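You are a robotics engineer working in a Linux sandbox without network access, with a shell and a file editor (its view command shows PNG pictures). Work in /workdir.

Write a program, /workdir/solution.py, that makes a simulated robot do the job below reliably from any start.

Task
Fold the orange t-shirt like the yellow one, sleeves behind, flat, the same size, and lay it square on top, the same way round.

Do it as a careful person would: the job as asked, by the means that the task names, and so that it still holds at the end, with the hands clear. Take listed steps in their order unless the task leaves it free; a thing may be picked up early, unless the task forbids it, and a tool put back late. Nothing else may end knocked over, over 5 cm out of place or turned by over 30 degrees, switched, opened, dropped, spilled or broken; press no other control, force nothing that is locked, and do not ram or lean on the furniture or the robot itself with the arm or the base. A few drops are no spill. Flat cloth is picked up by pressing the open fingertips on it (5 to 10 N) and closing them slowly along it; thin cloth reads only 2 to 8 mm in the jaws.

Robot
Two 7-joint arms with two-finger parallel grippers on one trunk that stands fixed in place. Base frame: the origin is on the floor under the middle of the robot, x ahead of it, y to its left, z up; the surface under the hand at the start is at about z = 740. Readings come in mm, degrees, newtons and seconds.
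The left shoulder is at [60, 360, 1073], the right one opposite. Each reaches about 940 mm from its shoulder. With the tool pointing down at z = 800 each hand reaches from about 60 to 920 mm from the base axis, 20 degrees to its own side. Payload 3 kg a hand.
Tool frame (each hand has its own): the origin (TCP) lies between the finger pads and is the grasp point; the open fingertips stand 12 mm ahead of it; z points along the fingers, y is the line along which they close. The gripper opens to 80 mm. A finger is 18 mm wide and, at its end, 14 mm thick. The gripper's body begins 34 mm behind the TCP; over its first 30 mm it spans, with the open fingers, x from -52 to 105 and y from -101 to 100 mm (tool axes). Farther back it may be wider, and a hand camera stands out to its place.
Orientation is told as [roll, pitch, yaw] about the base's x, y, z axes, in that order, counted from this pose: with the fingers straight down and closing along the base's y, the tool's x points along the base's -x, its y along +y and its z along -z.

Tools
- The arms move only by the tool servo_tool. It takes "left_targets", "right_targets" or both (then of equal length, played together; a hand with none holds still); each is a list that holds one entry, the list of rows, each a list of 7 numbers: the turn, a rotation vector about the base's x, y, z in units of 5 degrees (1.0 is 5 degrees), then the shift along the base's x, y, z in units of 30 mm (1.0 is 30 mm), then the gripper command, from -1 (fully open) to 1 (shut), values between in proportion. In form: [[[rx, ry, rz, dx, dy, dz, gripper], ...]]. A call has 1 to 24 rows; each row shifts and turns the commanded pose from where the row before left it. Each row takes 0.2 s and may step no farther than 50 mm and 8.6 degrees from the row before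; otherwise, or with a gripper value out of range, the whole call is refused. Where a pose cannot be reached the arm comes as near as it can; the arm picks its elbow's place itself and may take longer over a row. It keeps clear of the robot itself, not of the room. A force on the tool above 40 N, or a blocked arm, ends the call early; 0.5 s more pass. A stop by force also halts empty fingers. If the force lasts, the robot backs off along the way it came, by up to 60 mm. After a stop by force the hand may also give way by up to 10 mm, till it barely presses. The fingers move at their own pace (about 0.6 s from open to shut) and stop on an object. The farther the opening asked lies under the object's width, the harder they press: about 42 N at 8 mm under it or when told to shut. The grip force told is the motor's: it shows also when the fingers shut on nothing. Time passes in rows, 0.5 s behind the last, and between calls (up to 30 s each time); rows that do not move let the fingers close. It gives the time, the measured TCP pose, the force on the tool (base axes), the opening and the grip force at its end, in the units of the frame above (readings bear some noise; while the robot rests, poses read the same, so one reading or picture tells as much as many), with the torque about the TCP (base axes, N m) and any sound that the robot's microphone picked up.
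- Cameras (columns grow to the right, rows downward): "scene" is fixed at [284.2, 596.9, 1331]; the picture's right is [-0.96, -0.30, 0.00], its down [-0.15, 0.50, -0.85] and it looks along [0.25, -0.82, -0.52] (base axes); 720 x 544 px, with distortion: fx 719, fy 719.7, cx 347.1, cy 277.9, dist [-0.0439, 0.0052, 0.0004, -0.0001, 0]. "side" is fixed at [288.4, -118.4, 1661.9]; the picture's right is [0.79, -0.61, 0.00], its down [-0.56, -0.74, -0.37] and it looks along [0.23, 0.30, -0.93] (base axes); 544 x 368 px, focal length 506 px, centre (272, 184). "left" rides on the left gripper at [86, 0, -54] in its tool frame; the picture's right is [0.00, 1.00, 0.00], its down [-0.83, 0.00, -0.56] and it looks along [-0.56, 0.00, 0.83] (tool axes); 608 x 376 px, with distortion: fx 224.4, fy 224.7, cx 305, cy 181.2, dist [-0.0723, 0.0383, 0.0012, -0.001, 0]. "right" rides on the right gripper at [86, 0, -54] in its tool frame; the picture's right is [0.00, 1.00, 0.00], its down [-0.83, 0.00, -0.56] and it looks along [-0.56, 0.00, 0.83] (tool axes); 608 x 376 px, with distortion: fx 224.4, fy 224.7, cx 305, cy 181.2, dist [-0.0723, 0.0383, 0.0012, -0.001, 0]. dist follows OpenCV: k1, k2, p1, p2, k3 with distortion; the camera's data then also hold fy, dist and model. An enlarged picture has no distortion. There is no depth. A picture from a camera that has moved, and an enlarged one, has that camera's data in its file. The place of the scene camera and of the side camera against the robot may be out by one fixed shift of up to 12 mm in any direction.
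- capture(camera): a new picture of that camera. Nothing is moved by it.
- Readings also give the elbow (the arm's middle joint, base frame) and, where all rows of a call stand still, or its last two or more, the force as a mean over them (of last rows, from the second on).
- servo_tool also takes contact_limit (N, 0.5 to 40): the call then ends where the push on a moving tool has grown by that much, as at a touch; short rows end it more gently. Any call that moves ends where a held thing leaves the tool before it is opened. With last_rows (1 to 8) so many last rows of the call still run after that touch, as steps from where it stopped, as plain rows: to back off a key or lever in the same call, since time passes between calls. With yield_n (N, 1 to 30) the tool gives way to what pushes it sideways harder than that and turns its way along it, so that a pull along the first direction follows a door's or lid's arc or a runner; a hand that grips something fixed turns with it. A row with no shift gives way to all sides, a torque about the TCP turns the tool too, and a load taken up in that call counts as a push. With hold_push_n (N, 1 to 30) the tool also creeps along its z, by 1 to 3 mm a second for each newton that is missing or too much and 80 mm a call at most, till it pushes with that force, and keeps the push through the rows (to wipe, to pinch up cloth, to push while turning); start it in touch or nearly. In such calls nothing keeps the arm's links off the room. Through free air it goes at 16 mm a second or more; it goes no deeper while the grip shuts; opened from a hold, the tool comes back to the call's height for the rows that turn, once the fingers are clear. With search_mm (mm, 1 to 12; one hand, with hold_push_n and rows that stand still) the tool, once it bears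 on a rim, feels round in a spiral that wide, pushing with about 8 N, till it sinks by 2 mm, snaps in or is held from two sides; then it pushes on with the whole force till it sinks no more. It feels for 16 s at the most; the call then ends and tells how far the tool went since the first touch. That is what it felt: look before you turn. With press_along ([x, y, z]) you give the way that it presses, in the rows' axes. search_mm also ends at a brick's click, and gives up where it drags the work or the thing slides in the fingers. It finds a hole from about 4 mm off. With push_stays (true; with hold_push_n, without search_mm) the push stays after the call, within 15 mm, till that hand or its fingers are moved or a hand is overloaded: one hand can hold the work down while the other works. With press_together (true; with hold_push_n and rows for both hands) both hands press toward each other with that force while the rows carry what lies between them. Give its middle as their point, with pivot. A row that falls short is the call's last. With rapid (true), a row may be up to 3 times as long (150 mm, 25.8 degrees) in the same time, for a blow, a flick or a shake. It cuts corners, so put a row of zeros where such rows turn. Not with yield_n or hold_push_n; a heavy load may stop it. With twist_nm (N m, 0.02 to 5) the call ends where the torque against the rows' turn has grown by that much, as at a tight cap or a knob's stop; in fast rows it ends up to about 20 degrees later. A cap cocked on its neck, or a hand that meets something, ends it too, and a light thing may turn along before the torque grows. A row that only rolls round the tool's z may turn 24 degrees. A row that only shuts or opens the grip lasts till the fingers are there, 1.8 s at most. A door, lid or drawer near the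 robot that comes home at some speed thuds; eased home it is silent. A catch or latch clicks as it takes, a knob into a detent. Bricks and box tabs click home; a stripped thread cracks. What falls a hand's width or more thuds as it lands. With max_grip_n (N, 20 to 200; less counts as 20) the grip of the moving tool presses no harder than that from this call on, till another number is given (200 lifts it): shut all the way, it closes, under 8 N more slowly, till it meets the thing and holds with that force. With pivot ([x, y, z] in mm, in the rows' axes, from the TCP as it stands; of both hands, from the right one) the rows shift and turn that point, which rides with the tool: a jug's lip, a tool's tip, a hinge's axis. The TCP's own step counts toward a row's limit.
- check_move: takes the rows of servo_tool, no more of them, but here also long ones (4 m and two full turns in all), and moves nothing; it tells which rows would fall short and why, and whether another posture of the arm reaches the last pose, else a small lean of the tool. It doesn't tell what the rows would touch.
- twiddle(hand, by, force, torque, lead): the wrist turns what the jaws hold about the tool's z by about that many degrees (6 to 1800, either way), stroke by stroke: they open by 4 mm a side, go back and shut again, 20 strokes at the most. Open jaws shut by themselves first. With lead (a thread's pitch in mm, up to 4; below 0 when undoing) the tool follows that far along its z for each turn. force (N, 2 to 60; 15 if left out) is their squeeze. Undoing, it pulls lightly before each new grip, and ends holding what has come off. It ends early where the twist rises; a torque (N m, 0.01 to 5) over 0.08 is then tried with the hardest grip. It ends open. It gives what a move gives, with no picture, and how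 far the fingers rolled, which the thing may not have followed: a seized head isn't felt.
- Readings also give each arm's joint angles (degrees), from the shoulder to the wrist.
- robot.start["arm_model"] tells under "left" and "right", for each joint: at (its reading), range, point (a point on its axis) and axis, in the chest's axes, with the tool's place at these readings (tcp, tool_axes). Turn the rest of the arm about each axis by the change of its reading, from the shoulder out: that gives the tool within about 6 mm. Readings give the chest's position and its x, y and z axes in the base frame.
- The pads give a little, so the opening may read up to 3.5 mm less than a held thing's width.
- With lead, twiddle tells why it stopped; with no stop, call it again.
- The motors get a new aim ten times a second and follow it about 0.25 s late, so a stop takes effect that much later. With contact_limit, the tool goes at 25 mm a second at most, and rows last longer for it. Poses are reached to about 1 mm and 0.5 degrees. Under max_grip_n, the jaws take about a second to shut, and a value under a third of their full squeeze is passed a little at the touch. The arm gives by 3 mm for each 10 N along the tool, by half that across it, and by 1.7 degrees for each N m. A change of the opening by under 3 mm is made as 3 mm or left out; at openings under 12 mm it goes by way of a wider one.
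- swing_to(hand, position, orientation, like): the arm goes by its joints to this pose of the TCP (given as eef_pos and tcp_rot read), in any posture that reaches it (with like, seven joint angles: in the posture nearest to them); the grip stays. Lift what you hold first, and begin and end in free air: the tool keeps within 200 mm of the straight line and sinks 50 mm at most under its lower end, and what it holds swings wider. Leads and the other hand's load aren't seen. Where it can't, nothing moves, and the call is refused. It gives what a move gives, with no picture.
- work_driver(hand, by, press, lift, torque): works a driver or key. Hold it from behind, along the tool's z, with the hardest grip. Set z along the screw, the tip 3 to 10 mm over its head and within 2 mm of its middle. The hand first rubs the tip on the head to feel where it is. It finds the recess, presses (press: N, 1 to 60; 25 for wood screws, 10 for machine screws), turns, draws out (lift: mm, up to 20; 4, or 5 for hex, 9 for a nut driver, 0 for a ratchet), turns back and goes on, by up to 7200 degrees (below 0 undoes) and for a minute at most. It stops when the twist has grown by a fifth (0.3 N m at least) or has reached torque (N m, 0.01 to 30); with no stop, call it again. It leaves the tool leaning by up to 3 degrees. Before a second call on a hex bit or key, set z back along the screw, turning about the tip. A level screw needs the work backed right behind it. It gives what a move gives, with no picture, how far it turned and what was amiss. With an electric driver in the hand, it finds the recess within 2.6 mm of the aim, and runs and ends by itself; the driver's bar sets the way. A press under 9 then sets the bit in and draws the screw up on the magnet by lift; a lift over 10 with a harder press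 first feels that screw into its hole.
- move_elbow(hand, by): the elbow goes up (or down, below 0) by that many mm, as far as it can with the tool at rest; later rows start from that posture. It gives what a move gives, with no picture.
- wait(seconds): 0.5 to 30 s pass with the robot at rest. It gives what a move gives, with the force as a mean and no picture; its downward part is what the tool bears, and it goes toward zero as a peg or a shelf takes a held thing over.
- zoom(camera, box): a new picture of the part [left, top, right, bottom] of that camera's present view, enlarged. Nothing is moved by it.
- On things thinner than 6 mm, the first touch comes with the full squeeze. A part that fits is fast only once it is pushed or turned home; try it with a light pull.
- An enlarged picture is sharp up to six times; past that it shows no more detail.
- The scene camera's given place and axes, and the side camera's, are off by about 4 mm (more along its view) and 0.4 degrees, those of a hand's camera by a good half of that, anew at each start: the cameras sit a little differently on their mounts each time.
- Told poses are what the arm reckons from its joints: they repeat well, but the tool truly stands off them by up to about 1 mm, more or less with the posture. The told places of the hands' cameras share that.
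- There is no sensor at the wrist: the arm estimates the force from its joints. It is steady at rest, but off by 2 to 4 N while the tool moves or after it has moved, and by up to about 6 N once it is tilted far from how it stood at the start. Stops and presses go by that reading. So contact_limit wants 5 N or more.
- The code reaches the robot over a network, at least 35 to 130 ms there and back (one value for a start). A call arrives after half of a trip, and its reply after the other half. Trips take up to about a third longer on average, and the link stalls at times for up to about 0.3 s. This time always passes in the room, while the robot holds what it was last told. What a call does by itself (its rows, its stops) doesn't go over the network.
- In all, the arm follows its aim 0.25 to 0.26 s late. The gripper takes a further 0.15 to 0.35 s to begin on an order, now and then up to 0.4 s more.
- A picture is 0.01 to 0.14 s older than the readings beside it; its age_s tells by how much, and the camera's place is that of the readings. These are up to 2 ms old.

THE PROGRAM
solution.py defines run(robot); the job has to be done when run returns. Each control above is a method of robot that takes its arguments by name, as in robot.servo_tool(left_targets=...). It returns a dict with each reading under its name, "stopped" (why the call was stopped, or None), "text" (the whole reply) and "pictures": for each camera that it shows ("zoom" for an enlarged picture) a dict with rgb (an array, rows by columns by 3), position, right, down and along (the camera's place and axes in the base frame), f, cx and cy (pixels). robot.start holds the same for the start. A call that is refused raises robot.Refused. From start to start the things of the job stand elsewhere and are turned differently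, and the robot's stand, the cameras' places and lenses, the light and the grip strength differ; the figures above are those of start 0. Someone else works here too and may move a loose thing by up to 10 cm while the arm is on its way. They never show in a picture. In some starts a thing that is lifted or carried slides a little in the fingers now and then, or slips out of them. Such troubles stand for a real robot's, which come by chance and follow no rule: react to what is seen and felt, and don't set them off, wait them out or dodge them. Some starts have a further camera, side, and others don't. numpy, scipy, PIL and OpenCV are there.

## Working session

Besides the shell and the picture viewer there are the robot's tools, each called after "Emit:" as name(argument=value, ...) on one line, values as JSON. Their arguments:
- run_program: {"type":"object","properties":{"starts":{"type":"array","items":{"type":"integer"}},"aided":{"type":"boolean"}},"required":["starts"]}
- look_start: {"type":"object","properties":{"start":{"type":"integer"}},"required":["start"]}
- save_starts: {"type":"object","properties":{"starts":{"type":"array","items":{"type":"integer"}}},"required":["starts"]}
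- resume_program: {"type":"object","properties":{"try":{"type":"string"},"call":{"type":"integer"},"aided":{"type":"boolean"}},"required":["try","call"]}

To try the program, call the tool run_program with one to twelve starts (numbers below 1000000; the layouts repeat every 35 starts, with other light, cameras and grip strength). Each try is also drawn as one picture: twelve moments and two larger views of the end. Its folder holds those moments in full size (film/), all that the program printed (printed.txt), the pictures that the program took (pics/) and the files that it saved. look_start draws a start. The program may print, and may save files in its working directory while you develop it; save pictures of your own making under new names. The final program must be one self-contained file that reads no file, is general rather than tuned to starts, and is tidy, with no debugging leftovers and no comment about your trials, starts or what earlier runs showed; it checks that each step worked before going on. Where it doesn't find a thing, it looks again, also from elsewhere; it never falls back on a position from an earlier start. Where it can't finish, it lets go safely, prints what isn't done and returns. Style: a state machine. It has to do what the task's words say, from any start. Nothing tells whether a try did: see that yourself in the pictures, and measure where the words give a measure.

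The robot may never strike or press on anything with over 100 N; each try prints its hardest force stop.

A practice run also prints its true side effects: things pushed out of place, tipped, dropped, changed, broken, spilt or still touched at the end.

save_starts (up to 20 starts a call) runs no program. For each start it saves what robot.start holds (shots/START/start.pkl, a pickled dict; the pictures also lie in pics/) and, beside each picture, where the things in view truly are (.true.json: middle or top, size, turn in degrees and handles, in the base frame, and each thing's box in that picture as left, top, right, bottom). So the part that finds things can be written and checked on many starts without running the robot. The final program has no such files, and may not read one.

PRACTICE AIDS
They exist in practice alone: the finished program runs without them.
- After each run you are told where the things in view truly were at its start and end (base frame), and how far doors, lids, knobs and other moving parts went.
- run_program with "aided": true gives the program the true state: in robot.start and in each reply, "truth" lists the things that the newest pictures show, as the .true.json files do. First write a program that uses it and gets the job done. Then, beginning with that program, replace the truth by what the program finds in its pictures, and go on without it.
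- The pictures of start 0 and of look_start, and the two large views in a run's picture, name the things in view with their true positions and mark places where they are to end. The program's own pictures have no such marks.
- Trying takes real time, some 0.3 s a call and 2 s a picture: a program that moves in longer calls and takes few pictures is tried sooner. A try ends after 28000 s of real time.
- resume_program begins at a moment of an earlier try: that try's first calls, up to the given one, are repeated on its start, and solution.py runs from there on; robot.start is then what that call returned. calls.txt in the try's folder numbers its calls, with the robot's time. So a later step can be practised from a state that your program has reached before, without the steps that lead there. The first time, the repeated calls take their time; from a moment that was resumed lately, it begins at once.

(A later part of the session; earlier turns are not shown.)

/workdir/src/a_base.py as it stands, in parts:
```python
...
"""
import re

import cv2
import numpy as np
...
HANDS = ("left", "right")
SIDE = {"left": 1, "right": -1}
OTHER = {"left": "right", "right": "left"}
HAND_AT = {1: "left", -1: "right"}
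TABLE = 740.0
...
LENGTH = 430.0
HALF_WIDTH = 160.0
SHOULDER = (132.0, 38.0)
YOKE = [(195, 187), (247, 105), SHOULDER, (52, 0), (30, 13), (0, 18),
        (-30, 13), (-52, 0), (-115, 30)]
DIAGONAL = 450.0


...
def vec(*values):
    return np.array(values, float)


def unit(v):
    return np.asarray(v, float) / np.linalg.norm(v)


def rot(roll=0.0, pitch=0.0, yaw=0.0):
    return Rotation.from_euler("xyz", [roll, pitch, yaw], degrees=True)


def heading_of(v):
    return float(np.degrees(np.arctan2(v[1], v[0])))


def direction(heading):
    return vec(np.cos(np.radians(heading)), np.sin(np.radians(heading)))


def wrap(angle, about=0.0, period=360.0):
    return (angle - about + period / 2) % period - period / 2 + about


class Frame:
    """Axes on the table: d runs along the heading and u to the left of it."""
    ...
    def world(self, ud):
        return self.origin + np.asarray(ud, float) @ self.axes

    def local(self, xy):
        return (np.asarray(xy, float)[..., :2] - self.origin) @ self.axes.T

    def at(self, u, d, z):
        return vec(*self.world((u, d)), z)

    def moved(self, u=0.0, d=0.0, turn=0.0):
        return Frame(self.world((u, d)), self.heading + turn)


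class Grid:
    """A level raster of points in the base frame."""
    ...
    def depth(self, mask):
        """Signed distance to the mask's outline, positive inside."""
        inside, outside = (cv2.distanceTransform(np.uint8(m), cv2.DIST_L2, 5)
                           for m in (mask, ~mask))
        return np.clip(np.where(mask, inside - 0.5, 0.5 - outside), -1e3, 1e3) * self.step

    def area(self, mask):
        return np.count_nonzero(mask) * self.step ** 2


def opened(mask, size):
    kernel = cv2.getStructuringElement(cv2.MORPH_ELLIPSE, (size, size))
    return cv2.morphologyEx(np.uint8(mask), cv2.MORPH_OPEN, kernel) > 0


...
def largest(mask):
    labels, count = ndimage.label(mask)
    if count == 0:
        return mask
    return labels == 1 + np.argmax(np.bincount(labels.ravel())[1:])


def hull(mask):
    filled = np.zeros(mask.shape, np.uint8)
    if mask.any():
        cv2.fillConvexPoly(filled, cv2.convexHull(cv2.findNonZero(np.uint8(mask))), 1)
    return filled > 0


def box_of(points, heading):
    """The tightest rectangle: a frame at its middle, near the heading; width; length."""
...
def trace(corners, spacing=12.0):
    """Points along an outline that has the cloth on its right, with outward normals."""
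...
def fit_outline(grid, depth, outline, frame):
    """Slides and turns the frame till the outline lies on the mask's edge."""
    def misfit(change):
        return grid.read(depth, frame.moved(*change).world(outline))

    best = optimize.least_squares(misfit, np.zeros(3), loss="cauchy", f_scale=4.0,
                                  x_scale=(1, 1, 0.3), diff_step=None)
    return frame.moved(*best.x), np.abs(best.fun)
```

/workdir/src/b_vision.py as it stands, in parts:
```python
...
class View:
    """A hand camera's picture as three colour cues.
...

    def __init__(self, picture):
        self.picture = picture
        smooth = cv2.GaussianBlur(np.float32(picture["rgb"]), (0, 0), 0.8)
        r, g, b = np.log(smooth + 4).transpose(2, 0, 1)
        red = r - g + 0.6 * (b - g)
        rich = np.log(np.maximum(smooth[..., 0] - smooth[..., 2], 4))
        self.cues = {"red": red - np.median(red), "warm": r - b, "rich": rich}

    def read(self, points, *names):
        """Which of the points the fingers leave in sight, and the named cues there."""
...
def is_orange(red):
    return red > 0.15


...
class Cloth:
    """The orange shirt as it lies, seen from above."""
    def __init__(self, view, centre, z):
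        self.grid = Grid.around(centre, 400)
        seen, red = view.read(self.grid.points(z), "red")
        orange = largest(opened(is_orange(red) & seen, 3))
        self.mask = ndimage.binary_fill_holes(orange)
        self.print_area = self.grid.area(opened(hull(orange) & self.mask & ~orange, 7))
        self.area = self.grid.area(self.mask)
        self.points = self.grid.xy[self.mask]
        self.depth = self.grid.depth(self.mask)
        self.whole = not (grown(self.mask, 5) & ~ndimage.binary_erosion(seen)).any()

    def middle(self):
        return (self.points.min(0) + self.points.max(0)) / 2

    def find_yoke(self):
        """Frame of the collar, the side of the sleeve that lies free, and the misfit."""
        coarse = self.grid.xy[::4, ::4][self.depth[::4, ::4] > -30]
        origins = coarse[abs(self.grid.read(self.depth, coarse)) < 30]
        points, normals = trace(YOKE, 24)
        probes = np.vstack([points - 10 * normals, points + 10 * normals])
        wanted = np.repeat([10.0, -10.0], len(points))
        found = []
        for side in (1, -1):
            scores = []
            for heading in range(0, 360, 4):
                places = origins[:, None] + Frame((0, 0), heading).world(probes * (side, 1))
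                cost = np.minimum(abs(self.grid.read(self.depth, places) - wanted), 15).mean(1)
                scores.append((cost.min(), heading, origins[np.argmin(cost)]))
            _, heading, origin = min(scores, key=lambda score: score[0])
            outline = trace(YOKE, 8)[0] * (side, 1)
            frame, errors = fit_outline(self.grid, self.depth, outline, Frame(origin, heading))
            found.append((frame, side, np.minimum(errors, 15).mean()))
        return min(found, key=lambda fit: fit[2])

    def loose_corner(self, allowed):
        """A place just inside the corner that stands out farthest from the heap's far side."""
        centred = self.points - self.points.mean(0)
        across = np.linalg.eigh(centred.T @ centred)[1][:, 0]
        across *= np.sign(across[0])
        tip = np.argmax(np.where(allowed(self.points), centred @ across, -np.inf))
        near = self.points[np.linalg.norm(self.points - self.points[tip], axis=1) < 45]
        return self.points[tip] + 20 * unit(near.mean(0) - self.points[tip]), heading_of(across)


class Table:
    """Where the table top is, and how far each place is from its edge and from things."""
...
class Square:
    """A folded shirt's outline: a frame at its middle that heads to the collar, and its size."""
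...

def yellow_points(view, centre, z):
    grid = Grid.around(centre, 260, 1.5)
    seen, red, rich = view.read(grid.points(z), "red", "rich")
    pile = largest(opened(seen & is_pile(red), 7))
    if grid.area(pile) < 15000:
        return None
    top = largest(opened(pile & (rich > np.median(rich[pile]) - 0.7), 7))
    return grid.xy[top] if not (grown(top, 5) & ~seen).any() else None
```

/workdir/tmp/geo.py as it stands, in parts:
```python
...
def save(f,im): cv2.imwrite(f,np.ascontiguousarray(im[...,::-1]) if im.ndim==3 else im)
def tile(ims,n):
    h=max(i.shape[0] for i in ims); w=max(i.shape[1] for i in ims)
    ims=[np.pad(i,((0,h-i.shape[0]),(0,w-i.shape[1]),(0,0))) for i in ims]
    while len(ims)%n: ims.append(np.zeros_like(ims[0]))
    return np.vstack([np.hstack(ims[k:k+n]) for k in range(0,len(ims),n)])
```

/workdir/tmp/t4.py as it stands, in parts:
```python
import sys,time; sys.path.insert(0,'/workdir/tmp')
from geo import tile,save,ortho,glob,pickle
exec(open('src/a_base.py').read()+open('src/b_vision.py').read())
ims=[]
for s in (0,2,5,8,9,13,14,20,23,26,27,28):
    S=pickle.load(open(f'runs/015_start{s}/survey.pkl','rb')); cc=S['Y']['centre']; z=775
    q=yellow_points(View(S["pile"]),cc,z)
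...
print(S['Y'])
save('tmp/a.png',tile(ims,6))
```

```bash
cd /workdir; python - <<'E'
s=open('src/a_base.py').read()
s=s.replace("import re\n","import re\nfrom collections import Counter, namedtuple\n")
s=s.replace('''DIAGONAL = 450.0
''','''BODY = [(HALF_WIDTH, 215), (HALF_WIDTH, LENGTH), (-HALF_WIDTH, LENGTH), (-HALF_WIDTH, 215)]
SHOULDER_GRIP = (146.0, 67.0)
SLEEVE_GRIP = (228.0, 113.0)
DIAGONAL = (432.0, 500.0)


class Trouble(Exception):
    """A step did not work."""
''')
s=s.replace(",\n                                  x_scale=(1, 1, 0.3), diff_step=None)",",\n                                  x_scale=(1, 1, 0.3))")
open('src/a_base.py','w').write(s)
s=open('src/b_vision.py').read()
s=s.replace('''    def __init__(self, picture):
        self.picture = picture''','''    def __init__(self, picture, neutral=None):
        self.picture = picture''')
s=s.replace('''        self.cues = {"red": red - np.median(red), "warm"''','''        self.neutral = np.median(red) if neutral is None else neutral
        self.cues = {"red": red - self.neutral, "warm"''')
s=s.replace('''        self.print_area = self.grid.area(opened(hull(orange) & self.mask & ~orange, 7))
''','''        self.orange = orange
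        self.face_up = self.grid.area(opened(self.mask & ~orange, 7)) > 1500
''')
s=s.replace('''    def loose_corner(self''','''    def find_body(self, guess):
        """Frame of the collar from the sides and the hem, and the misfit of each point."""
        outline = trace(BODY, 10)[0]
        frame, errors = fit_outline(self.grid, self.depth, outline, guess)
        hem = np.median(frame.local(self.points)[:, 1].max())
        return frame, errors

    def loose_corner(self''').replace('''        hem = np.median(frame.local(self.points)[:, 1].max())
        return frame, errors
''','').replace('''        outline = trace(BODY, 10)[0]
        frame, errors = fit_outline(self.grid, self.depth, outline, guess)
''','''        return fit_outline(self.grid, self.depth, trace(BODY, 10)[0], guess)
''')
s+='''

def lowest_tip(views, top):
    """The lowest point of the cloth that hangs from top, where all views agree on cloth."""
    ranges = np.arange(-140, 141, 3.5), np.arange(-140, 141, 3.5), np.arange(-570, -140, 3.0)
    points = top + np.stack(np.meshgrid(*ranges, indexing="ij"), -1)
    solid = np.ones(points.shape[:3], bool)
    sightings = np.zeros(points.shape[:3], int)
    for view in views:
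        seen, red, warm = view.read(points[solid], "red", "warm")
        orange = seen & is_orange(red) & (warm > 0.95)
        sightings[solid] += orange
        solid[solid] = orange | ~seen
    cloth = points[largest(ndimage.binary_opening(solid & (sightings >= 2), np.ones((2, 2, 2))))]
    if len(cloth) < 2000:
        raise Trouble("no hanging shirt in sight")
    lowest = cloth[cloth[:, 2] < cloth[:, 2].min() + 7]
    lowest = lowest[np.linalg.norm(lowest - lowest[np.argmin(lowest[:, 2])], axis=1) < 25]
    return vec(*lowest[:, :2].mean(0), lowest[:, 2].min())
'''
open('src/b_vision.py','w').write(s)
E
cat > src/c_motion.py <<'E'


# ---------------------------------------------------------------- motion

Goal = namedtuple("Goal", "position rotation opening", defaults=(None, None, None))
Leg = namedtuple("Leg", "goals step rows", defaults=(48.0, 1))

OPEN, SHUT = 80.0, 0.0
ELBOW_OUT = [-45, 25, 50, 100, -20, 100, 0]
# Lowest points of the gripper's body and camera from the TCP, with the fingers straight down.
HOUSING = np.array([(x, y, 34) for x in (-30, 30) for y in (-101, 101)]
                   + [(-105, 0, 36), (52, 0, 34)], float)
FULL_STRETCH = 702.0


def shoulder_of(hand):
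    return vec(60, 360 * SIDE[hand], 1073)


def span(hand, xy):
    """Level distance from the hand's shoulder."""
    return np.linalg.norm(np.asarray(xy, float)[..., :2] - shoulder_of(hand)[:2], axis=-1)


def stretch(hand, position, rotation):
    """Distance from the shoulder to the wrist's bend at this pose."""
    fingers = rotation.apply([0, 0, -1])
    arm = position - 207 * fingers - shoulder_of(hand)
    along = arm @ fingers
    return np.hypot(along, np.linalg.norm(arm - along * fingers) - 88)


def leaned(hand, position, rotation, floor, keep_jaws_level=False):
    """The rotation, leaned as far as the arm needs to get there and the housing allows."""
    if stretch(hand, position, rotation) <= FULL_STRETCH:
        return rotation
    axis = unit(np.cross(rotation.apply([0, 0, -1]), position - shoulder_of(hand)))
    if keep_jaws_level:
        closing = rotation.apply([0, 1, 0])
        axis = closing * np.sign(closing @ axis)
    options = [rotation]
    for angle in range(2, 62, 2):
        option = Rotation.from_rotvec(axis * angle, degrees=True) * rotation
        if position[2] + option.apply(HOUSING)[:, 2].min() < floor + 5:
            break
        options.append(option)
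    return min(options, key=lambda option: max(FULL_STRETCH, stretch(hand, position, option)))


def between(start, end, step=48.0, rows=1):
    """Goals row by row from start to end, short enough for the servo."""
    turns = {hand: (end[hand].rotation * start[hand].rotation.inv()).as_rotvec() for hand in end}
    shifts = {hand: end[hand].position - start[hand].position for hand in end}
    count = int(np.ceil(max(rows, *(np.linalg.norm(v) / step - 1e-6 for v in shifts.values()),
                            *(np.degrees(np.linalg.norm(v)) / 8.4 - 1e-6 for v in turns.values()))))
    return [{hand: Goal(start[hand].position + shifts[hand] * k / count,
                        Rotation.from_rotvec(turns[hand] * k / count) * start[hand].rotation,
                        end[hand].opening) for hand in end} for k in range(1, count + 1)]


class Arms:
    """Both arms, moved by absolute goals."""

    def __init__(self, robot):
        self.robot = robot
        self.reading = robot.start
        self.floor = TABLE
        self.aim, self.wanted, self.neutral = {}, {}, {}
        for hand in HANDS:
            self.aim[hand] = Goal(opening=OPEN)
            self.settle(hand)

    def position(self, hand):
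        return vec(*self.reading[hand + "_eef_pos"])

    def holds(self, hand):
        return self.aim[hand].opening == SHUT and self.reading[hand + "_width"] > 0.7

    def settle(self, hand):
        """Takes the measured pose as the commanded one."""
        self.wanted[hand] = rot(*self.reading[hand + "_tcp_rot"])
        self.aim[hand] = Goal(self.position(hand), self.wanted[hand], self.aim[hand].opening)

    def view(self, hand):
        picture = self.robot.capture(camera=hand)["pictures"][hand]
        view = View(picture, self.neutral.get(hand))
        self.neutral[hand] = view.neutral
        return view

    def move(self, *legs):
        """Runs through the legs; what a goal leaves out stays as it was."""
        hands = [hand for hand in HANDS if any(hand in leg.goals for leg in legs)]
        now = {hand: self.aim[hand] for hand in hands}
        path = []
        for leg in legs:
            end = {hand: self.complete(hand, leg.goals.get(hand, Goal()), now[hand])
                   for hand in hands}
            path += between(now, end, leg.step, leg.rows)
            now = end
        self.follow(path)

    def complete(self, hand, goal, before):
        opening = before.opening if goal.opening is None else goal.opening
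        if goal.position is None and goal.rotation is None:
            return before._replace(opening=opening)
        position = before.position if goal.position is None else vec(*goal.position)
        if goal.rotation is not None:
            self.wanted[hand] = goal.rotation
        return Goal(position, leaned(hand, position, self.wanted[hand], self.floor), opening)

    def follow(self, path):
        """Sends the rows; after one that falls short it goes on with the next."""
        last, shortfalls = path[-1], 0
        while path:
            path = between(self.aim, path[0], 49.5) + path[1:]
            done = min(len(path), 24)
            self.reading = self.robot.servo_tool(**{
                hand + "_targets": [self.rows(hand, path[:done])] for hand in last})
            short = re.search(r"out of reach.*?row (\d+)", self.reading["text"])
            if short:
                done, shortfalls = int(short.group(1)), shortfalls + 1
            self.aim.update(path[done - 1])
            path = path[done:]
            if short or self.reading["stopped"]:
                for hand in last:
                    self.settle(hand)
            if self.reading["stopped"]:
                raise Trouble(self.reading["stopped"])
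            if shortfalls > 12:
                break
        if any(np.linalg.norm(self.position(hand) - last[hand].position) > 30 for hand in last):
            raise Trouble("a place is out of reach")

    def rows(self, hand, path):
        rows, before = [], self.aim[hand]
        for goal in (step[hand] for step in path):
            turn = (goal.rotation * before.rotation.inv()).as_rotvec(degrees=True) / 5
            shift = (goal.position - before.position) / 30
            rows.append([*map(float, turn), *map(float, shift), float(1 - goal.opening / 40)])
            before = goal
        return rows

    def unwind(self, hand, always=False):
        """Brings the elbow outward before the shoulder joint winds up to its stop."""
        joints = self.reading[hand + "_joint angles"]
        if not always and (joints[1] > 0 or abs(joints[0]) < 80):
            return
        try:
            self.reading = self.robot.swing_to(
                hand=hand, position=self.reading[hand + "_eef_pos"],
                orientation=self.reading[hand + "_tcp_rot"], like=ELBOW_OUT)
        except self.robot.Refused:
            return
        self.settle(hand)

    def raised(self, hands, by):
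        return Leg({hand: Goal(self.aim[hand].position + (0, 0, by)) for hand in hands})

    def press(self, hands, force):
        """Goes up or down a little till each hand's fingertips bear on the cloth."""
        for _ in range(6):
            missing = {hand: force - self.reading[hand + "_ft_force"][2] for hand in hands}
            if all(-5 < value < 3 for value in missing.values()):
                return
            self.move(Leg({hand: Goal(self.aim[hand].position - (0, 0, np.clip(value * 0.55, -6, 5)))
                           for hand, value in missing.items()}))


def grip(hands, opening):
    return Leg({hand: Goal(opening=opening) for hand in hands})


def pause(hands, seconds):
    return Leg({hand: Goal() for hand in hands}, rows=round(seconds / 0.2))


def parked(hand):
    return Goal((600, 480 * SIDE[hand], 950), rot(), OPEN)


def abreast(frame, half, d, z, tilt=0.0, opening=None, step=48.0):
    """Both hands side by side across the frame, closing along it, with the cameras outward."""
    return Leg({hand: Goal(frame.at(SIDE[hand] * half, d, z),
                           rot(0, -tilt, frame.heading - 90 * SIDE[hand]), opening)
                for hand in HANDS}, step)


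# ---------------------------------------------------------------- choice of places

def best_place(table, needs, reaches, headings):
    """The frame that best keeps the needed points on bare table and within reach.

    needs: (u, d, distance from the table's edge, distance from things, weight)
    reaches: (hands of which one must get there, u, d, longest span)
    """
    origins = Grid((200, -450), (950, 400), 10.0).xy.reshape(-1, 2)
    best = []
    for heading in headings:
        axes = Frame((0, 0), heading)
        cost = np.full(len(origins), 0.6 * heading ** 2)
        for u, d, inland, room, weight in needs:
            places = origins + axes.world((u, d))
            for field, least in ((table.inland, inland), (table.room, room)):
                cost += weight * np.maximum(least - table.grid.read(field, places), 0) ** 2
        for hands, u, d, longest in reaches:
            places = origins + axes.world((u, d))
            spans = np.min([span(hand, places) for hand in hands], axis=0)
            cost += 2 * np.maximum(spans - longest, 0) ** 2
            cost += 0.01 * np.maximum(spans - longest + 150, 0) ** 2
            cost += 2 * np.maximum(270 - places[:, 0], 0) ** 2
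        best.append((cost.min(), heading, origins[np.argmin(cost)]))
    _, heading, origin = min(best, key=lambda option: option[0])
    return Frame(origin, heading)


def folding_place(table):
    """Where the collar is to lie while the shirt is folded."""
    needs, reaches = [], []
    for side in (1, -1):
        needs += [(side * 55, 0, 25, 30, 0.15), (side * 80, 10, 5, 100, 1), (side * 146, 45, 10, 60, 1),
                  (side * 228, 120, 22, 35, 0.6), (side * 215, 180, 15, 35, 0.3),
                  (side * 160, 250, 20, 40, 1), (side * 160, 340, 20, 40, 1),
                  (side * 160, 430, 25, 70, 1), (side * 60, 430, 25, 75, 1)]
        reaches += [([HAND_AT[side]], side * 146, 440, 880), ([HAND_AT[side]], side * 68, 30, 780),
                    (HANDS, side * 146, 412, 845), (HANDS, side * 48, 412, 875)]
    return best_place(table, needs, reaches, range(-45, 46, 5))


def laying_place(table, sleeve_sides):
    """Where the hands let go of the shirt that they have drawn out by its diagonal."""
    needs, reaches = [], []
    for side in sleeve_sides:
        needs += [(side * 248, -63, 35, 110, 2), (-side * 23, -250, 35, 110, 2),
                  (side * 185, -215, 20, 30, 1), (-side * 90, -290, 10, 20, 0.5),
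                  (side * 222, 0, 15, 110, 1), (-side * 222, 0, -50, 40, 0.5),
                  (0, 0, 20, 40, 0.5), (-side * 100, -130, 0, 10, 0.3)]
        reaches += [([HAND_AT[side]], side * 248, -63, 770), ([HAND_AT[-side]], -side * 23, -250, 770)]
    for side in (1, -1):
        reaches += [([HAND_AT[side]], side * 222, 0, 800), ([HAND_AT[side]], side * 222, -330, 800)]
    return best_place(table, needs, reaches, range(-45, 46, 5))


def hanging_place(table):
    """Where the shirt is held up: over bare table, and within easy reach of both hands."""
    needs = [(0, 0, 140, 120, 1)]
    reaches = [([hand], 0, 0, 690) for hand in HANDS] + [(HANDS, 0, -250, 900)]
    return best_place(table, needs, reaches, [0]).origin
E
cat > tmp/t5.py <<'E'
import sys,time; sys.path.insert(0,'/workdir/tmp')
from geo import tile,save,ortho,glob,pickle
exec(''.join(open(f'src/{n}.py').read() for n in ('a_base','b_vision','c_motion')))
ims=[]
for s in (0,2,5,8,9,13,14,20,23,26,27,28):
    S=pickle.load(open(f'runs/015_start{s}/survey.pkl','rb'))
    T=Table([View(p) for p in S['s']])
    o=np.zeros(T.inland.shape+(3,),'u1'); o[T.inland>0]=(120,90,60); o[T.things]=(255,255,255)
    px=lambda p:((np.array(p)-T.grid.low)/4)[...,::-1].astype('i4')
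    t=time.time(); F=folding_place(T); D=laying_place(T,[-1]); H=hanging_place(T)
    half=[(52,0),(132,38),(228,120),(215,185),(160,180),(160,430)]; cv2.polylines(o,[px(F.world(half+[(-a,b) for a,b in half[::-1]]))],True,(255,120,0),2)
    cv2.polylines(o,[px(D.world([(225,10),(-250,20),(-255,-120),(-215,-175),(-140,-240),(85,-290),(90,-200)]))],True,(0,255,0),1); cv2.circle(o,px(H),4,(0,0,255),-1)
    o=o[::-1,::-1][:,50:-20].copy(); cv2.putText(o,str(s),(3,12),0,.45,(0,255,255)); ims.append(o)
    print(s,F.origin,F.heading,[round(span(HAND_AT[k],F.world((k*146,440)))) for k in (1,-1)],D.origin,D.heading,H,round(time.time()-t,1))
save('tmp/a.png',tile(ims,6))
E
python tmp/t5.py
```

```text
0 [320. 330.] -5.0 [715, 852] [710.  30.] 0.0 [520.   0.] 0.3
2 [ 380. -290.] 10.0 [845, 779] [ 730. -160.] 0.0 [ 520. -150.] 0.3
5 [240. 390.] 0.0 [644, 866] [630. 130.] 0.0 [520.   0.] 0.3
8 [250.  50.] 0.0 [651, 683] [600.  80.] 0.0 [520.   0.] 0.3
9 [240. 350.] 0.0 [635, 838] [630.  90.] 0.0 [520.   0.] 0.3
13 [250.   0.] 0.0 [665, 665] [600.  40.] 0.0 [520.   0.] 0.3
14 [380. 120.] -5.0 [782, 802] [670.  90.] 0.0 [520.   0.] 0.3
20 [460.  30.] 0.0 [860, 875] [750.  70.] -10.0 [600.   0.] 0.3
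23 [400.  70.] -25.0 [871, 686] [660. -10.] 5.0 [520.   0.] 0.3
26 [480.   0.] 0.0 [886, 886] [800.  40.] -15.0 [650.   0.] 0.3
27 [340.   0.] 0.0 [751, 751] [630.  40.] 0.0 [520.   0.] 0.3
28 [480.   0.] 0.0 [886, 886] [800.  20.] -10.0 [650.   0.] 0.3
```

View /workdir/tmp/a.png

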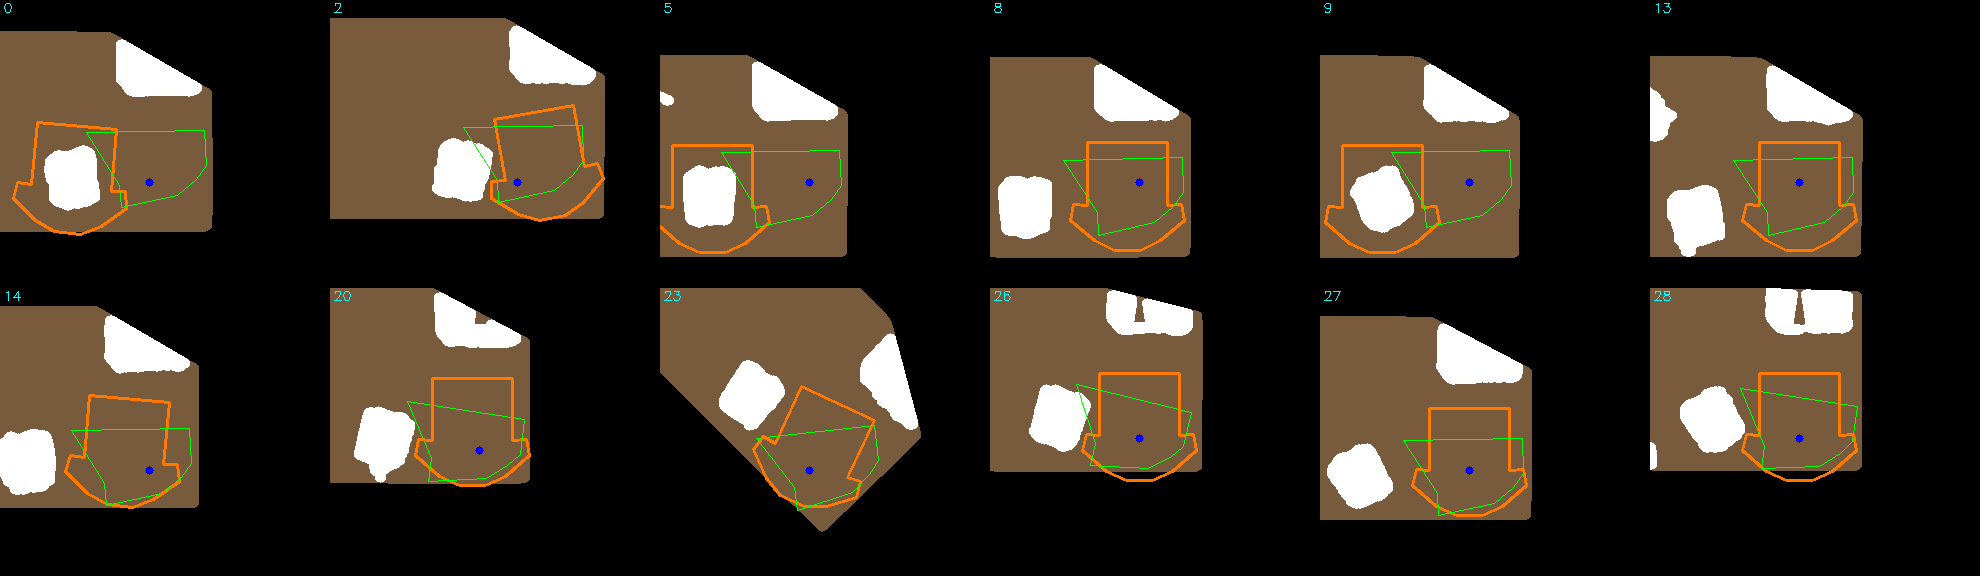

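```bash
cd /workdir; python - <<'E'
s=open('src/c_motion.py').read()
s=s.replace('''    needs, reaches = [], []
    for side in (1, -1):
        needs += [(side * 55, 0''','''    needs, reaches = [(0, d, 0, 150, 1) for d in (150, 300)], []
    for side in (1, -1):
        needs += [(side * 55, 0''')
s=s.replace("(side * 228, 120, 22, 35, 0.6), (side * 215, 180, 15, 35, 0.3),","(side * 228, 120, 22, 25, 0.6), (side * 215, 180, 15, 20, 0.3),")
open('src/c_motion.py','w').write(s)
E
cat > src/d_job.py <<'E'


# ---------------------------------------------------------------- the job

class Job:
    """A state machine: each state checks what it is handed and names the next state."""

    ATTEMPTS = 5

    def __init__(self, robot):
        self.arms = Arms(robot)
        self.table = None
        self.pile = None
        self.pile_top = None
        self.shirt_at = None
        self.holder = None
        self.corner_held = False
        self.sleeve_sides = (1, -1)
        self.hang = None
        self.diagonal = None
        self.frame = None
        self.starts = 0

    def run(self):
        state, visits = self.begin, Counter()
        while state is not None:
            name = state.__name__
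            if state == self.pick_up:
                visits = Counter({name: visits[name]})
            visits[name] += 1
            if visits[name] > self.ATTEMPTS:
                if state in (self.begin, self.pick_up):
                    raise Trouble(f"{name} failed {self.ATTEMPTS} times")
                self.let_go()
                state = self.pick_up
                continue
            print("state:", name)
            try:
                state = state()
            except Trouble as trouble:
                print("trouble:", trouble)
                self.let_go()
                state = self.pick_up if state in (self.take_corner, self.lay_out) else state

    # ------------------------------------------------------------ looking

    def survey(self):
        """Maps the table from two heights of view with both hand cameras."""
        for shift in (0, 120, -120):
            views = []
            for x, z, pitch in ((490, 1230, 20), (600, 1250, 0)):
                self.arms.move(Leg({hand: Goal((x, 80 + shift + 190 * SIDE[hand], z), rot(0, pitch), OPEN)
                                    for hand in HANDS}))
                views += [self.arms.view(hand) for hand in HANDS]
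            table = Table(views)
            if len(table.shirt) > 500 and len(table.pile) > 500:
                self.table = table
                self.shirt_at = table.shirt.mean(0)
                return
        raise Trouble("the shirt and the pile are not both in sight")

    def view_from_above(self, centre, height, hand=None):
        hand = hand or min(HANDS, key=lambda h: span(h, centre))
        place = vec(centre[0] + 0.06 * height, centre[1], TABLE + height)
        self.arms.move(Leg({hand: Goal(place, rot(0, 18), OPEN), OTHER[hand]: parked(OTHER[hand])}))
        for each in HANDS:
            self.arms.unwind(each)
        return self.arms.view(hand)

    def look(self, z=TABLE + 6, height=440):
        """The whole shirt from above; where it is not, the table is searched again."""
        for attempt in range(4):
            cloth = Cloth(self.view_from_above(self.shirt_at, height + 30 * attempt), self.shirt_at, z)
            if cloth.area < 12000:
                self.survey()
                continue
            self.shirt_at = cloth.middle()
            if cloth.whole or attempt >= 2:
                return cloth
        raise Trouble("the shirt is not in sight")

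    def measure_pile(self):
        """The yellow shirt's outline, and its height from two views side by side."""
        centre = self.table.pile.mean(0) if self.pile is None else self.pile.frame.origin
        for _ in range(3):
            level = TABLE + 30
            views = [self.view_from_above(centre + (0, offset), 350, "left") for offset in (-60, 60)]
            outlines = [yellow_points(view, centre, level) for view in views]
            if all(outline is not None for outline in outlines):
                break
            self.survey()
            centre = self.table.pile.mean(0)
        else:
            raise Trouble("the pile is not in sight")
        eyes = np.array([view.picture["position"] for view in views])
        middles = np.array([Square(outline).frame.origin for outline in outlines])
        slopes = (middles - eyes[:, :2]) / (level - eyes[:, 2:])
        spread = slopes[1] - slopes[0]
        rise = np.clip((middles[0] - middles[1]) @ spread / (spread @ spread), -25, 100)
        squares = [Square(outline + (outline - eye[:2]) * rise / (level - eye[2]))
                   for outline, eye in zip(outlines, eyes)]
        self.pile = squares[0]
        self.pile.frame = Frame((squares[0].frame.origin + squares[1].frame.origin) / 2,
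                                (squares[0].frame.heading + squares[1].frame.heading) / 2)
        self.pile_top = level + rise + 10

    # ------------------------------------------------------------ handling

    def pinch(self, cloth, targets, opening, top=TABLE + 4, force=9.0):
        """Presses the open fingertips on the cloth and shuts them; targets: hand -> place, rotation."""
        arms, down = self.arms, {}
        for hand, (place, rotation) in targets.items():
            rotation = leaned(hand, vec(*place, top + 12), rotation, arms.floor, keep_jaws_level=True)
            lift = 9 * abs(rotation.apply([1, 0, 0])[2])
            down[hand] = Goal(vec(*place, top + lift) - 12 * rotation.apply([0, 0, -1]), rotation, opening)

        def above(height, rows=1):
            return Leg({hand: goal._replace(position=goal.position + (0, 0, height))
                        for hand, goal in down.items()}, rows=rows)

        idle = {hand: parked(hand) for hand in HANDS if hand not in targets}
        arms.move(Leg({**idle, **above(130).goals}), above(75))
        for hand, (place, _) in targets.items():
            if cloth is not None and not cloth.still_at(arms.view(hand), place, top):
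                raise Trouble("the shirt is not where it was")
        arms.move(above(14), above(-4, rows=2))
        arms.press(targets, force)
        arms.move(grip(targets, SHUT))
        self.check_grip(targets)

    def check_grip(self, hands):
        if not all(self.arms.holds(hand) for hand in hands):
            raise Trouble("there is no cloth in the fingers")

    def let_go(self):
        """Puts down on the table whatever is held, and lifts the open hands."""
        arms = self.arms
        arms.floor = TABLE
        holding = [hand for hand in HANDS if arms.holds(hand)]
        try:
            if holding and max(arms.position(hand)[2] for hand in holding) > TABLE + 130:
                place = laying_place(self.table, (1, -1))
                self.shirt_at = place.world((0, -150))
                if len(holding) == 2:
                    half = np.linalg.norm(arms.position("left") - arms.position("right")) / 2
                    legs = [abreast(place, half, d, z, 15) for d, z in ((-280, 1150), (-50, 810))]
                else:
                    hand = holding[0]
                    legs = [Leg({OTHER[hand]: parked(OTHER[hand])})]
                    legs += [Leg({hand: Goal(place.at(0, d, z), rot(0, 0, -45 * SIDE[hand]))})
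                             for d, z in ((-260, 1150), (-30, 800))]
                arms.move(*legs)
        except Trouble as trouble:
            print("trouble:", trouble)
        try:
            arms.move(grip(HANDS, 50), Leg({hand: Goal(
                vec(*arms.position(hand)[:2], max(arms.position(hand)[2], TABLE + 190))) for hand in HANDS}))
        except Trouble as trouble:
            print("trouble:", trouble)

    def fold_over(self, cloth, side, start, end, opening, height):
        """One hand carries a point of the edge over in an arc and smooths it down."""
        frame = self.frame
        for _ in range(30):
            outer = frame.world(start + (side * (opening / 2 + 12), 0))
            if (self.table.grid.read(self.table.inland, outer) > -8
                    and self.table.grid.read(self.table.room, outer) > 0):
                break
            start, end = start - (2 * side, 0), end + (2 * side, 0)
        hand = HAND_AT[side]
        far = {h: max(span(h, frame.world(start)), span(h, frame.world(end))) for h in HANDS}
        if far[hand] > max(790, far[OTHER[hand]]):
            hand = OTHER[hand]
        self.pinch(cloth, {hand: (frame.world(start), rot(0, 0, frame.heading))}, opening)
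        radius, onward = np.linalg.norm(end - start) / 2, unit(end - start)
        arc = [frame.at(*(start + (end - start) * (1 - np.cos(angle)) / 2),
                        TABLE + 17 + height * radius * np.sin(angle) + 14 * angle / np.pi)
               for angle in np.radians([45, 90, 135, 180])]
        self.arms.move(*(Leg({hand: Goal(point)}, 30) for point in arc), grip([hand], 26),
                       Leg({hand: Goal(frame.at(*(end + 22 * onward), TABLE + 36))}),
                       Leg({hand: Goal(frame.at(*(end + 25 * onward), TABLE + 130))}))

    def pinch_pair(self, cloth, frame, d, opening, top, force):
        half = self.pile.width / 2 - 24
        self.arms.move(abreast(frame, half + 60, d, top + 160, 18, opening))
        goals = abreast(frame, half, d, top, 18).goals
        self.pinch(cloth, {hand: (goal.position[:2], goal.rotation) for hand, goal in goals.items()},
                   opening, top, force)
        return half + 2

    # ------------------------------------------------------------ states

    def begin(self):
        self.arms.move(Leg({hand: Goal((540, 260 * SIDE[hand], 1150), rot(0, 10), OPEN) for hand in HANDS}))
        for hand in HANDS:
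            self.arms.unwind(hand, always=True)
        self.survey()
        self.measure_pile()
        return self.pick_up

    def pick_up(self):
        """Lifts the shirt by a sleeve if one can be told, else by a corner that stands out."""
        if self.starts:
            self.survey()
        self.starts += 1
        cloth = self.look(TABLE + 8, 330)

        def allowed(places):
            return ((self.table.grid.read(self.table.inland, places) > 20)
                    & (self.table.grid.read(self.table.room, places) > 20)
                    & (np.minimum(span("left", places), span("right", places)) < 850))

        yoke, side, misfit = cloth.find_yoke()
        place = yoke.world((side * SLEEVE_GRIP[0], SLEEVE_GRIP[1]))
        hand = HAND_AT[-side if cloth.face_up else side]
        if misfit < 4 and allowed(place) and span(hand, place) < 830:
            heading = wrap(yoke.heading + 90 - 30 * side, 0, 180)
            self.sleeve_sides = (SIDE[hand],)
        else:
            place, heading = cloth.loose_corner(allowed)
            hand = "right" if span("right", place) < max(850, span("left", place)) else "left"
            self.sleeve_sides = (SIDE[hand],) if self.starts == 1 else (1, -1)
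        self.pinch(cloth, {hand: (place, rot(0, 0, heading))}, 50, TABLE + 5)
        self.arms.move(self.arms.raised([hand], 150))
        self.holder, self.corner_held = hand, False
        return self.take_corner

    def take_corner(self):
        """The free hand takes the lowest tip of the hanging shirt."""
        arms, holder, taker = self.arms, self.holder, OTHER[self.holder]
        self.hang = hanging_place(self.table)
        top = vec(*self.hang, TABLE + 650)
        approach = heading_of(top - shoulder_of(taker)) - 45 * SIDE[taker]

        def watching(turn):
            place = vec(*(self.hang - 270 * direction(approach + turn)), TABLE + 275)
            return Goal(place, rot(0, -50, approach + turn), OPEN)

        turns = (-26 * SIDE[taker], 26 * SIDE[taker], 0)
        arms.move(Leg({holder: Goal(top, rot(0, 0, approach + 180 * SIDE[taker])),
                       taker: watching(turns[1])}), pause(HANDS, 0.6))
        for _ in range(3):
            views = []
            for turn in turns:
                arms.move(Leg({taker: watching(turn)}))
                views.append(arms.view(taker))
            self.check_grip([holder])
            tip = lowest_tip(views, arms.position(holder))
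            self.diagonal = arms.position(holder)[2] - tip[2]
            rotation = rot(0, -70, approach)
            ahead, place = rotation.apply([0, 0, -1]), tip + (0, 0, 18)
            arms.move(Leg({taker: Goal(place - 110 * ahead, rotation)}),
                      Leg({taker: Goal(place + 5 * ahead)}, 30), grip([taker], SHUT))
            if arms.holds(taker):
                return self.lay_out
            arms.move(grip([taker], OPEN), Leg({taker: Goal(place - 130 * ahead)}))
        raise Trouble("the hanging tip was missed")

    def lay_out(self):
        """Draws the shirt out between the hands and lays it down, if they hold a diagonal."""
        arms, taker = self.arms, OTHER[self.holder]
        half = (self.diagonal - 17) / 2
        if not DIAGONAL[0] < self.diagonal < DIAGONAL[1]:
            arms.move(abreast(Frame(self.hang, 0), max(half - 30, 90), 0, TABLE + 420))
            outward = arms.aim[self.holder].position + (0, 120 * SIDE[self.holder], 40)
            arms.move(grip([self.holder], OPEN), Leg({self.holder: Goal(outward)}))
            self.holder, self.sleeve_sides = taker, (1, -1)
            return self.take_corner
        place = laying_place(self.table, self.sleeve_sides)
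        end = abreast(place, half - 2, 0, TABLE + 30)
        for hand, goal in end.goals.items():
            if self.table.grid.read(self.table.room, goal.position[:2]) < 130:
                end.goals[hand] = goal._replace(position=vec(*goal.position[:2], self.pile_top + 28))
        arms.move(abreast(place, half - 32, -260, TABLE + 390), abreast(place, half, -340, TABLE + 330))
        self.check_grip(HANDS)
        arms.move(end, grip(HANDS, 36))
        arms.move(arms.raised(HANDS, 90))
        self.shirt_at = place.world((0, -130))
        return self.draw_flat

    def draw_flat(self):
        """Lifts the shirt by its shoulders and draws it toward the robot, flat and face down."""
        arms = self.arms
        self.survey()
        cloth = self.look()
        yoke, _, misfit = cloth.find_yoke()
        if self.frame is not None:
            body, errors = cloth.find_body(self.frame)
            if misfit > 4.5 and np.median(errors) < 4:
                yoke, misfit = body, 0.0
        if cloth.face_up or misfit > 4.5 or abs(wrap(yoke.heading)) > 75:
            return self.pick_up
        half, inset = SHOULDER_GRIP
        targets = {}
        for hand in HANDS:
            places = yoke.world([(SIDE[hand] * half, inset + more) for more in range(0, 32, 2)])
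            inside = ((cloth.grid.read(cloth.depth, places) > 8)
                      & (self.table.grid.read(self.table.inland, places) > 12))
            if not inside.any() or span(hand, places[0]) > 850:
                return self.pick_up
            targets[hand] = places[np.argmax(inside)], rot(0, 0, wrap(yoke.heading) - 90 * SIDE[hand])
        self.pinch(cloth, targets, 44)
        self.frame = frame = folding_place(self.table)
        far = max((d for d in range(400, 470, 5) if all(
            span(hand, frame.world((SIDE[hand] * half, d))) < 890 for hand in HANDS)), default=400)
        half += 2
        arms.move(arms.raised(HANDS, 150), abreast(frame, half, 230, TABLE + 450),
                  abreast(frame, half, far - 15, TABLE + 450), pause(HANDS, 0.4))
        self.check_grip(HANDS)
        arms.move(abreast(frame, half, far, TABLE + 400), abreast(frame, half, inset - 7, TABLE + 28),
                  grip(HANDS, 36))
        arms.move(arms.raised(HANDS, 90))
        self.shirt_at = frame.world((0, LENGTH / 2))
        return self.check_flat

    def check_flat(self):
        cloth = self.look()
        frame, errors = cloth.find_body(self.frame)
        collar = cloth.grid.read(cloth.depth, frame.world(trace(YOKE[2:], 10)[0]))
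        if cloth.face_up or np.percentile(errors, 85) > 12 or np.mean(abs(collar)) > 14:
            return self.draw_flat
        self.frame, self.cloth = frame, cloth
        return self.fold_sides

    def fold_sides(self):
        """Folds the sleeves onto the back, then the hem corners, till a strip is left."""
        half, frame = self.pile.width / 2 + 2, self.frame
        cloth, self.cloth = self.cloth or self.look(), None
        for _ in range(5):
            local = frame.local(cloth.points)
            upper, lower = local[local[:, 1] < 225], local[local[:, 1] > 260]
            if cloth.face_up or min(len(upper), len(lower)) < 4000:
                return self.pick_up
            sleeves = [side for side in (-1, 1) if (side * upper[:, 0]).max() > half + 60]
            corners = [side for side in (-1, 1) if (side * lower[:, 0]).max() > half + 14]
            for side in sleeves:
                start = upper[np.argmax(upper @ (side, 0.1))] + (-17 * side, 2)
                beyond = np.linalg.norm(start - (side * SHOULDER[0], SHOULDER[1])) - 30
                end = vec(side * (2 * half - SHOULDER[0]), SHOULDER[1]) + beyond * unit((-side, 0.75))
                self.fold_over(cloth if side == sleeves[0] else None, side, start, end, 44, 0.7)
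            for side in [] if sleeves else corners:
                start = lower[np.argmax(lower @ (side, 0.15))] + (-14 * side, -16)
                end = vec(side * (2 * half - HALF_WIDTH + 20), LENGTH - 18)
                self.fold_over(cloth if side == corners[0] else None, side, start, end, 40, 0.8)
            if not sleeves and not corners:
                self.cloth = cloth
                return self.turn_over
            cloth = self.look()
        return self.pick_up

    def turn_over(self):
        """Both hands bring the collar end over onto the hem, so that the front comes on top."""
        arms = self.arms
        cloth, self.cloth = self.cloth or self.look(), None
        box, width, length = box_of(cloth.points, self.frame.heading)
        if cloth.face_up:
            return self.carry
        if abs(length - LENGTH) > 35 or not -25 < width - self.pile.width < 35:
            return self.pick_up
        frame = box.moved(d=-length / 2)
        inset = next((d for d in range(28, 70, 2) if all(
            self.table.grid.read(self.table.inland, frame.world((u, d - 26))) > 0 for u in (-70, 70))), 70)
        end = 2 * (self.pile.length + 9) - inset - 19

        def fits(pull):
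            places = {hand: frame.world((70 * SIDE[hand], end + 60 - pull)) for hand in HANDS}
            return all(span(hand, place) < 800 and self.table.grid.read(self.table.room, place) > 105
                       for hand, place in places.items()) or frame.world((0, inset - pull))[0] < 245

        pull = next((pull for pull in range(0, 170, 10) if fits(pull)), 170)
        half = self.pinch_pair(cloth, frame, inset, 44, TABLE + 8, 9)
        frame = frame.moved(d=-pull)
        radius = (end - inset) / 2
        legs = [abreast(frame, half, inset, TABLE + 40, 18, step=40)] if pull else []
        legs += [abreast(frame, half, inset + radius * (1 - np.cos(angle)),
                         TABLE + 25 + 0.8 * radius * np.sin(angle) + 10 * angle / np.pi, 18, step=49)
                 for angle in np.radians([60, 120, 180])]
        arms.move(*legs, grip(HANDS, 30), abreast(frame, half, end + 60, TABLE + 40, 18, step=25),
                  abreast(frame, half + 60, end + 60, TABLE + 140, 18))
        self.shirt_at = frame.world((0, end - 60))
        return self.carry

    def carry(self):
        """Takes the packet by its folded end and draws it onto the pile from the far side."""
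        arms = self.arms
        self.measure_pile()
        cloth = self.look(TABLE + 14, 360)
        packet = Packet(cloth, self.frame.heading)
        if not packet.fits(self.pile):
            return self.pick_up
        inset, opening = 35, 50
        frame = packet.frame.moved(d=-packet.length / 2)
        half = self.pinch_pair(cloth, frame, inset, opening, TABLE + 16, 12)
        hanging = packet.length - inset - opening / 2 + 12
        pile, top = self.pile.frame, self.pile_top
        arms.move(abreast(frame, half, inset + 25, TABLE + 120, 18),
                  abreast(frame, half, inset + 130, top + hanging + 45, 18))
        arms.floor = top

        def over(d, z, step=48.0):
            leg = abreast(pile, half, d, z, 18, step=step)
            leg.goals["right"] = leg.goals["right"]._replace(rotation=rot(0, -26, pile.heading + 90))
            return leg

        far = max((d for d in range(-40, 145, 5)
                   if span("right", pile.world((-half, d))) < 905), default=-40)
        arms.move(over(far - 40, top + hanging + 40), over(far, top + hanging + 25), pause(HANDS, 0.6))
        self.check_grip(HANDS)
        end = -self.pile.length / 2 + inset + 12
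        arms.move(over(end + 8, top + 44, 30), over(end, top + 34), grip(HANDS, 30))
        arms.move(arms.raised(HANDS, 70))
        arms.floor = TABLE
        arms.move(Leg({"right": Goal(arms.aim["right"].position + (0, -200, 80))}))
        self.shirt_at = pile.origin
        return self.check_pile

    def check_pile(self):
        cloth = self.look(self.pile_top + 12, 360)
        packet = Packet(cloth, self.pile.frame.heading)
        print("packet:", self.pile.frame.local(packet.frame.origin).round(),
              round(packet.frame.heading - self.pile.frame.heading, 1), round(packet.width), round(packet.length))
        return None


def run(robot):
    job = Job(robot)
    try:
        job.run()
        print("The orange t-shirt lies folded on the pile.")
    except (Trouble, robot.Refused) as trouble:
        job.let_go()
        print("Not done: the orange t-shirt is not folded on the pile;", trouble)
E
python - <<'E'
s=open('/workdir/src/b_vision.py').read()
s=s.replace('''    def find_yoke(self):''','''    def still_at(self, view, place, z):
        """Whether a close view shows cloth and bare table round the place as before."""
        near = np.linalg.norm(self.grid.xy - place, axis=-1) < 70
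        seen, red = view.read(self.grid.points(z)[near], "red")
        cloth = seen & self.orange[near] & (self.depth[near] > 10)
        bare = seen & (self.depth[near] < -25)
        changed = (cloth & ~is_orange(red)) | (bare & is_orange(red))
        return changed.sum() <= 0.3 * (cloth | bare).sum()

    def find_yoke(self):''')
s=s.replace('''def yellow_points(''','''class Packet:
    """The folded orange shirt's outline, in a frame at its middle."""

    def __init__(self, cloth, heading):
        self.frame, self.width, self.length = box_of(cloth.points, heading)
        self.face_up = cloth.face_up
        self.filled = cloth.area / (self.width * self.length)

    def fits(self, pile):
        return (self.face_up and self.filled > 0.82 and -22 < self.width - pile.width < 28
                and -15 < self.length - pile.length < 34)


def yellow_points(''')
open('/workdir/src/b_vision.py','w').write(s)
s=open('/workdir/src/d_job.py').read()
s=s.replace("        self.frame = None\n","        self.frame = None\n        self.cloth = None\n")
open('/workdir/src/d_job.py','w').write(s)
E
cat > src/z_dev.py <<'E'


# ======== development tail
import pickle, os, time, traceback, builtins
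_LOG = open('log.txt', 'w'); _LOOKS = []; _J = {}; _T0 = time.time()
def print(*a):
    t = _J['job'].arms.reading['t'] if 'job' in _J else 0
    builtins.print(f'{t:6.1f}', *a, file=_LOG, flush=True)
def _r(x):
    return np.round(x).astype(int).tolist()
_truth = {}
def _wrap(cls, name, after):
    f = getattr(cls, name)
    def g(self, *a, **k):
        if cls is Job: _J['job'] = self
        out = f(self, *a, **k); after(self, out, *a, **k); return out
    g.__name__ = name; setattr(cls, name, g)
class _Spy:
    def __init__(s, r): s._r = r; s.n = 0
    def __getattr__(s, k):
        v = getattr(s._r, k)
        if k in ('start', 'Refused') or not callable(v): return v
        def f(**kw):
            o = v(**kw); s.n += 1
            for t in o.get('truth') or []: _truth[t['name'].split()[-2]] = t
            if o['stopped'] or 'short by' in o['text']:
                print('!!', s.n, [l[:150] for l in o['text'].split('\n') if not re.match(r'(t:|left_|right_|chest|left j|right j|stops so)', l)], *[(_r(o[h+'_eef_pos']), _r(o[h+'_joint angles'])) for h in HANDS])
            for p in (o.get('pictures') or {}).values(): _J['pic'] = p
            return o
        return f
def _looked(self, cloth, *a, **k):
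    st = [f.name for f in traceback.extract_stack() if f.name not in ('g', '_looked', 'look')][-1]
    T = _truth.get('orange', {})
    print('  look', st, 'call', self.arms.robot.n, 'area', int(cloth.area), 'up' if cloth.face_up else '', '' if cloth.whole else 'CUT', 'top', T.get('top_z'))
    _LOOKS.append((st, _J['pic'], T, _r(cloth.middle()), (self.pile.frame.origin, self.pile.frame.heading, self.pile.width, self.pile.length) if self.pile else None)); pickle.dump(_LOOKS, open('looks.pkl', 'wb'))
_wrap(Job, 'look', _looked)
_wrap(Job, 'run', lambda *a: None)
_wrap(Job, 'measure_pile', lambda s, o: print('  pile', _r(s.pile.frame.origin), round(s.pile.frame.heading, 1), _r([s.pile.width, s.pile.length, s.pile_top]), _truth.get('yellow', {}).get('centre'), _truth.get('yellow', {}).get('yaw')))
_wrap(Job, 'pinch', lambda s, o, c, t, *a, **k: print('  pinch call', s.arms.robot.n, *[f"{h[0]}{_r(s.arms.position(h))} F{s.arms.reading[h+'_ft_force'][2]} w{s.arms.reading[h+'_width']}" for h in t]))
_wrap(Cloth, 'find_yoke', lambda s, o: print('  yoke', _r(o[0].origin), round(o[0].heading), o[1], round(o[2], 1)))
_wrap(Cloth, 'find_body', lambda s, o, g: print('  body', _r(o[0].origin), round(o[0].heading, 1), np.percentile(o[1], [50, 85, 100]).round(1), 'collar', np.mean(abs(s.grid.read(s.depth, o[0].world(trace(YOKE[2:], 10)[0])))).round(1), 'plan', _r(g.origin), g.heading))
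_wrap(Packet, '__init__', lambda s, o, *a: print('  packet', _r([s.width, s.length]), round(s.filled, 2), round(s.frame.heading, 1)))
_tip = lowest_tip
def lowest_tip(views, top):
    t = _tip(views, top); o = _truth.get('orange', {}).get('own_corners')
    print('  tip', _r(t), 'len', round(top[2] - t[2]), o and min(o, key=lambda p: p[2]), o and [int(p[2]) for p in o]); return t
_run = run
def run(robot):
    try: _run(_Spy(robot))
    except Exception: print(traceback.format_exc())
    print('end real', int(time.time() - _T0))
E
cat > mk.sh <<'E'
cd /workdir; cat src/a_base.py src/b_vision.py src/c_motion.py src/d_job.py $@ > solution.py; python -m pyflakes solution.py 2>/dev/null; python -c "exec(compile(open('solution.py').read().replace(\"open('log.txt', 'w')\",'None'),'s','exec'))"
E
python tmp/t5.py >/dev/null; sh mk.sh src/z_dev.py; echo ok
```

```text
ok
```

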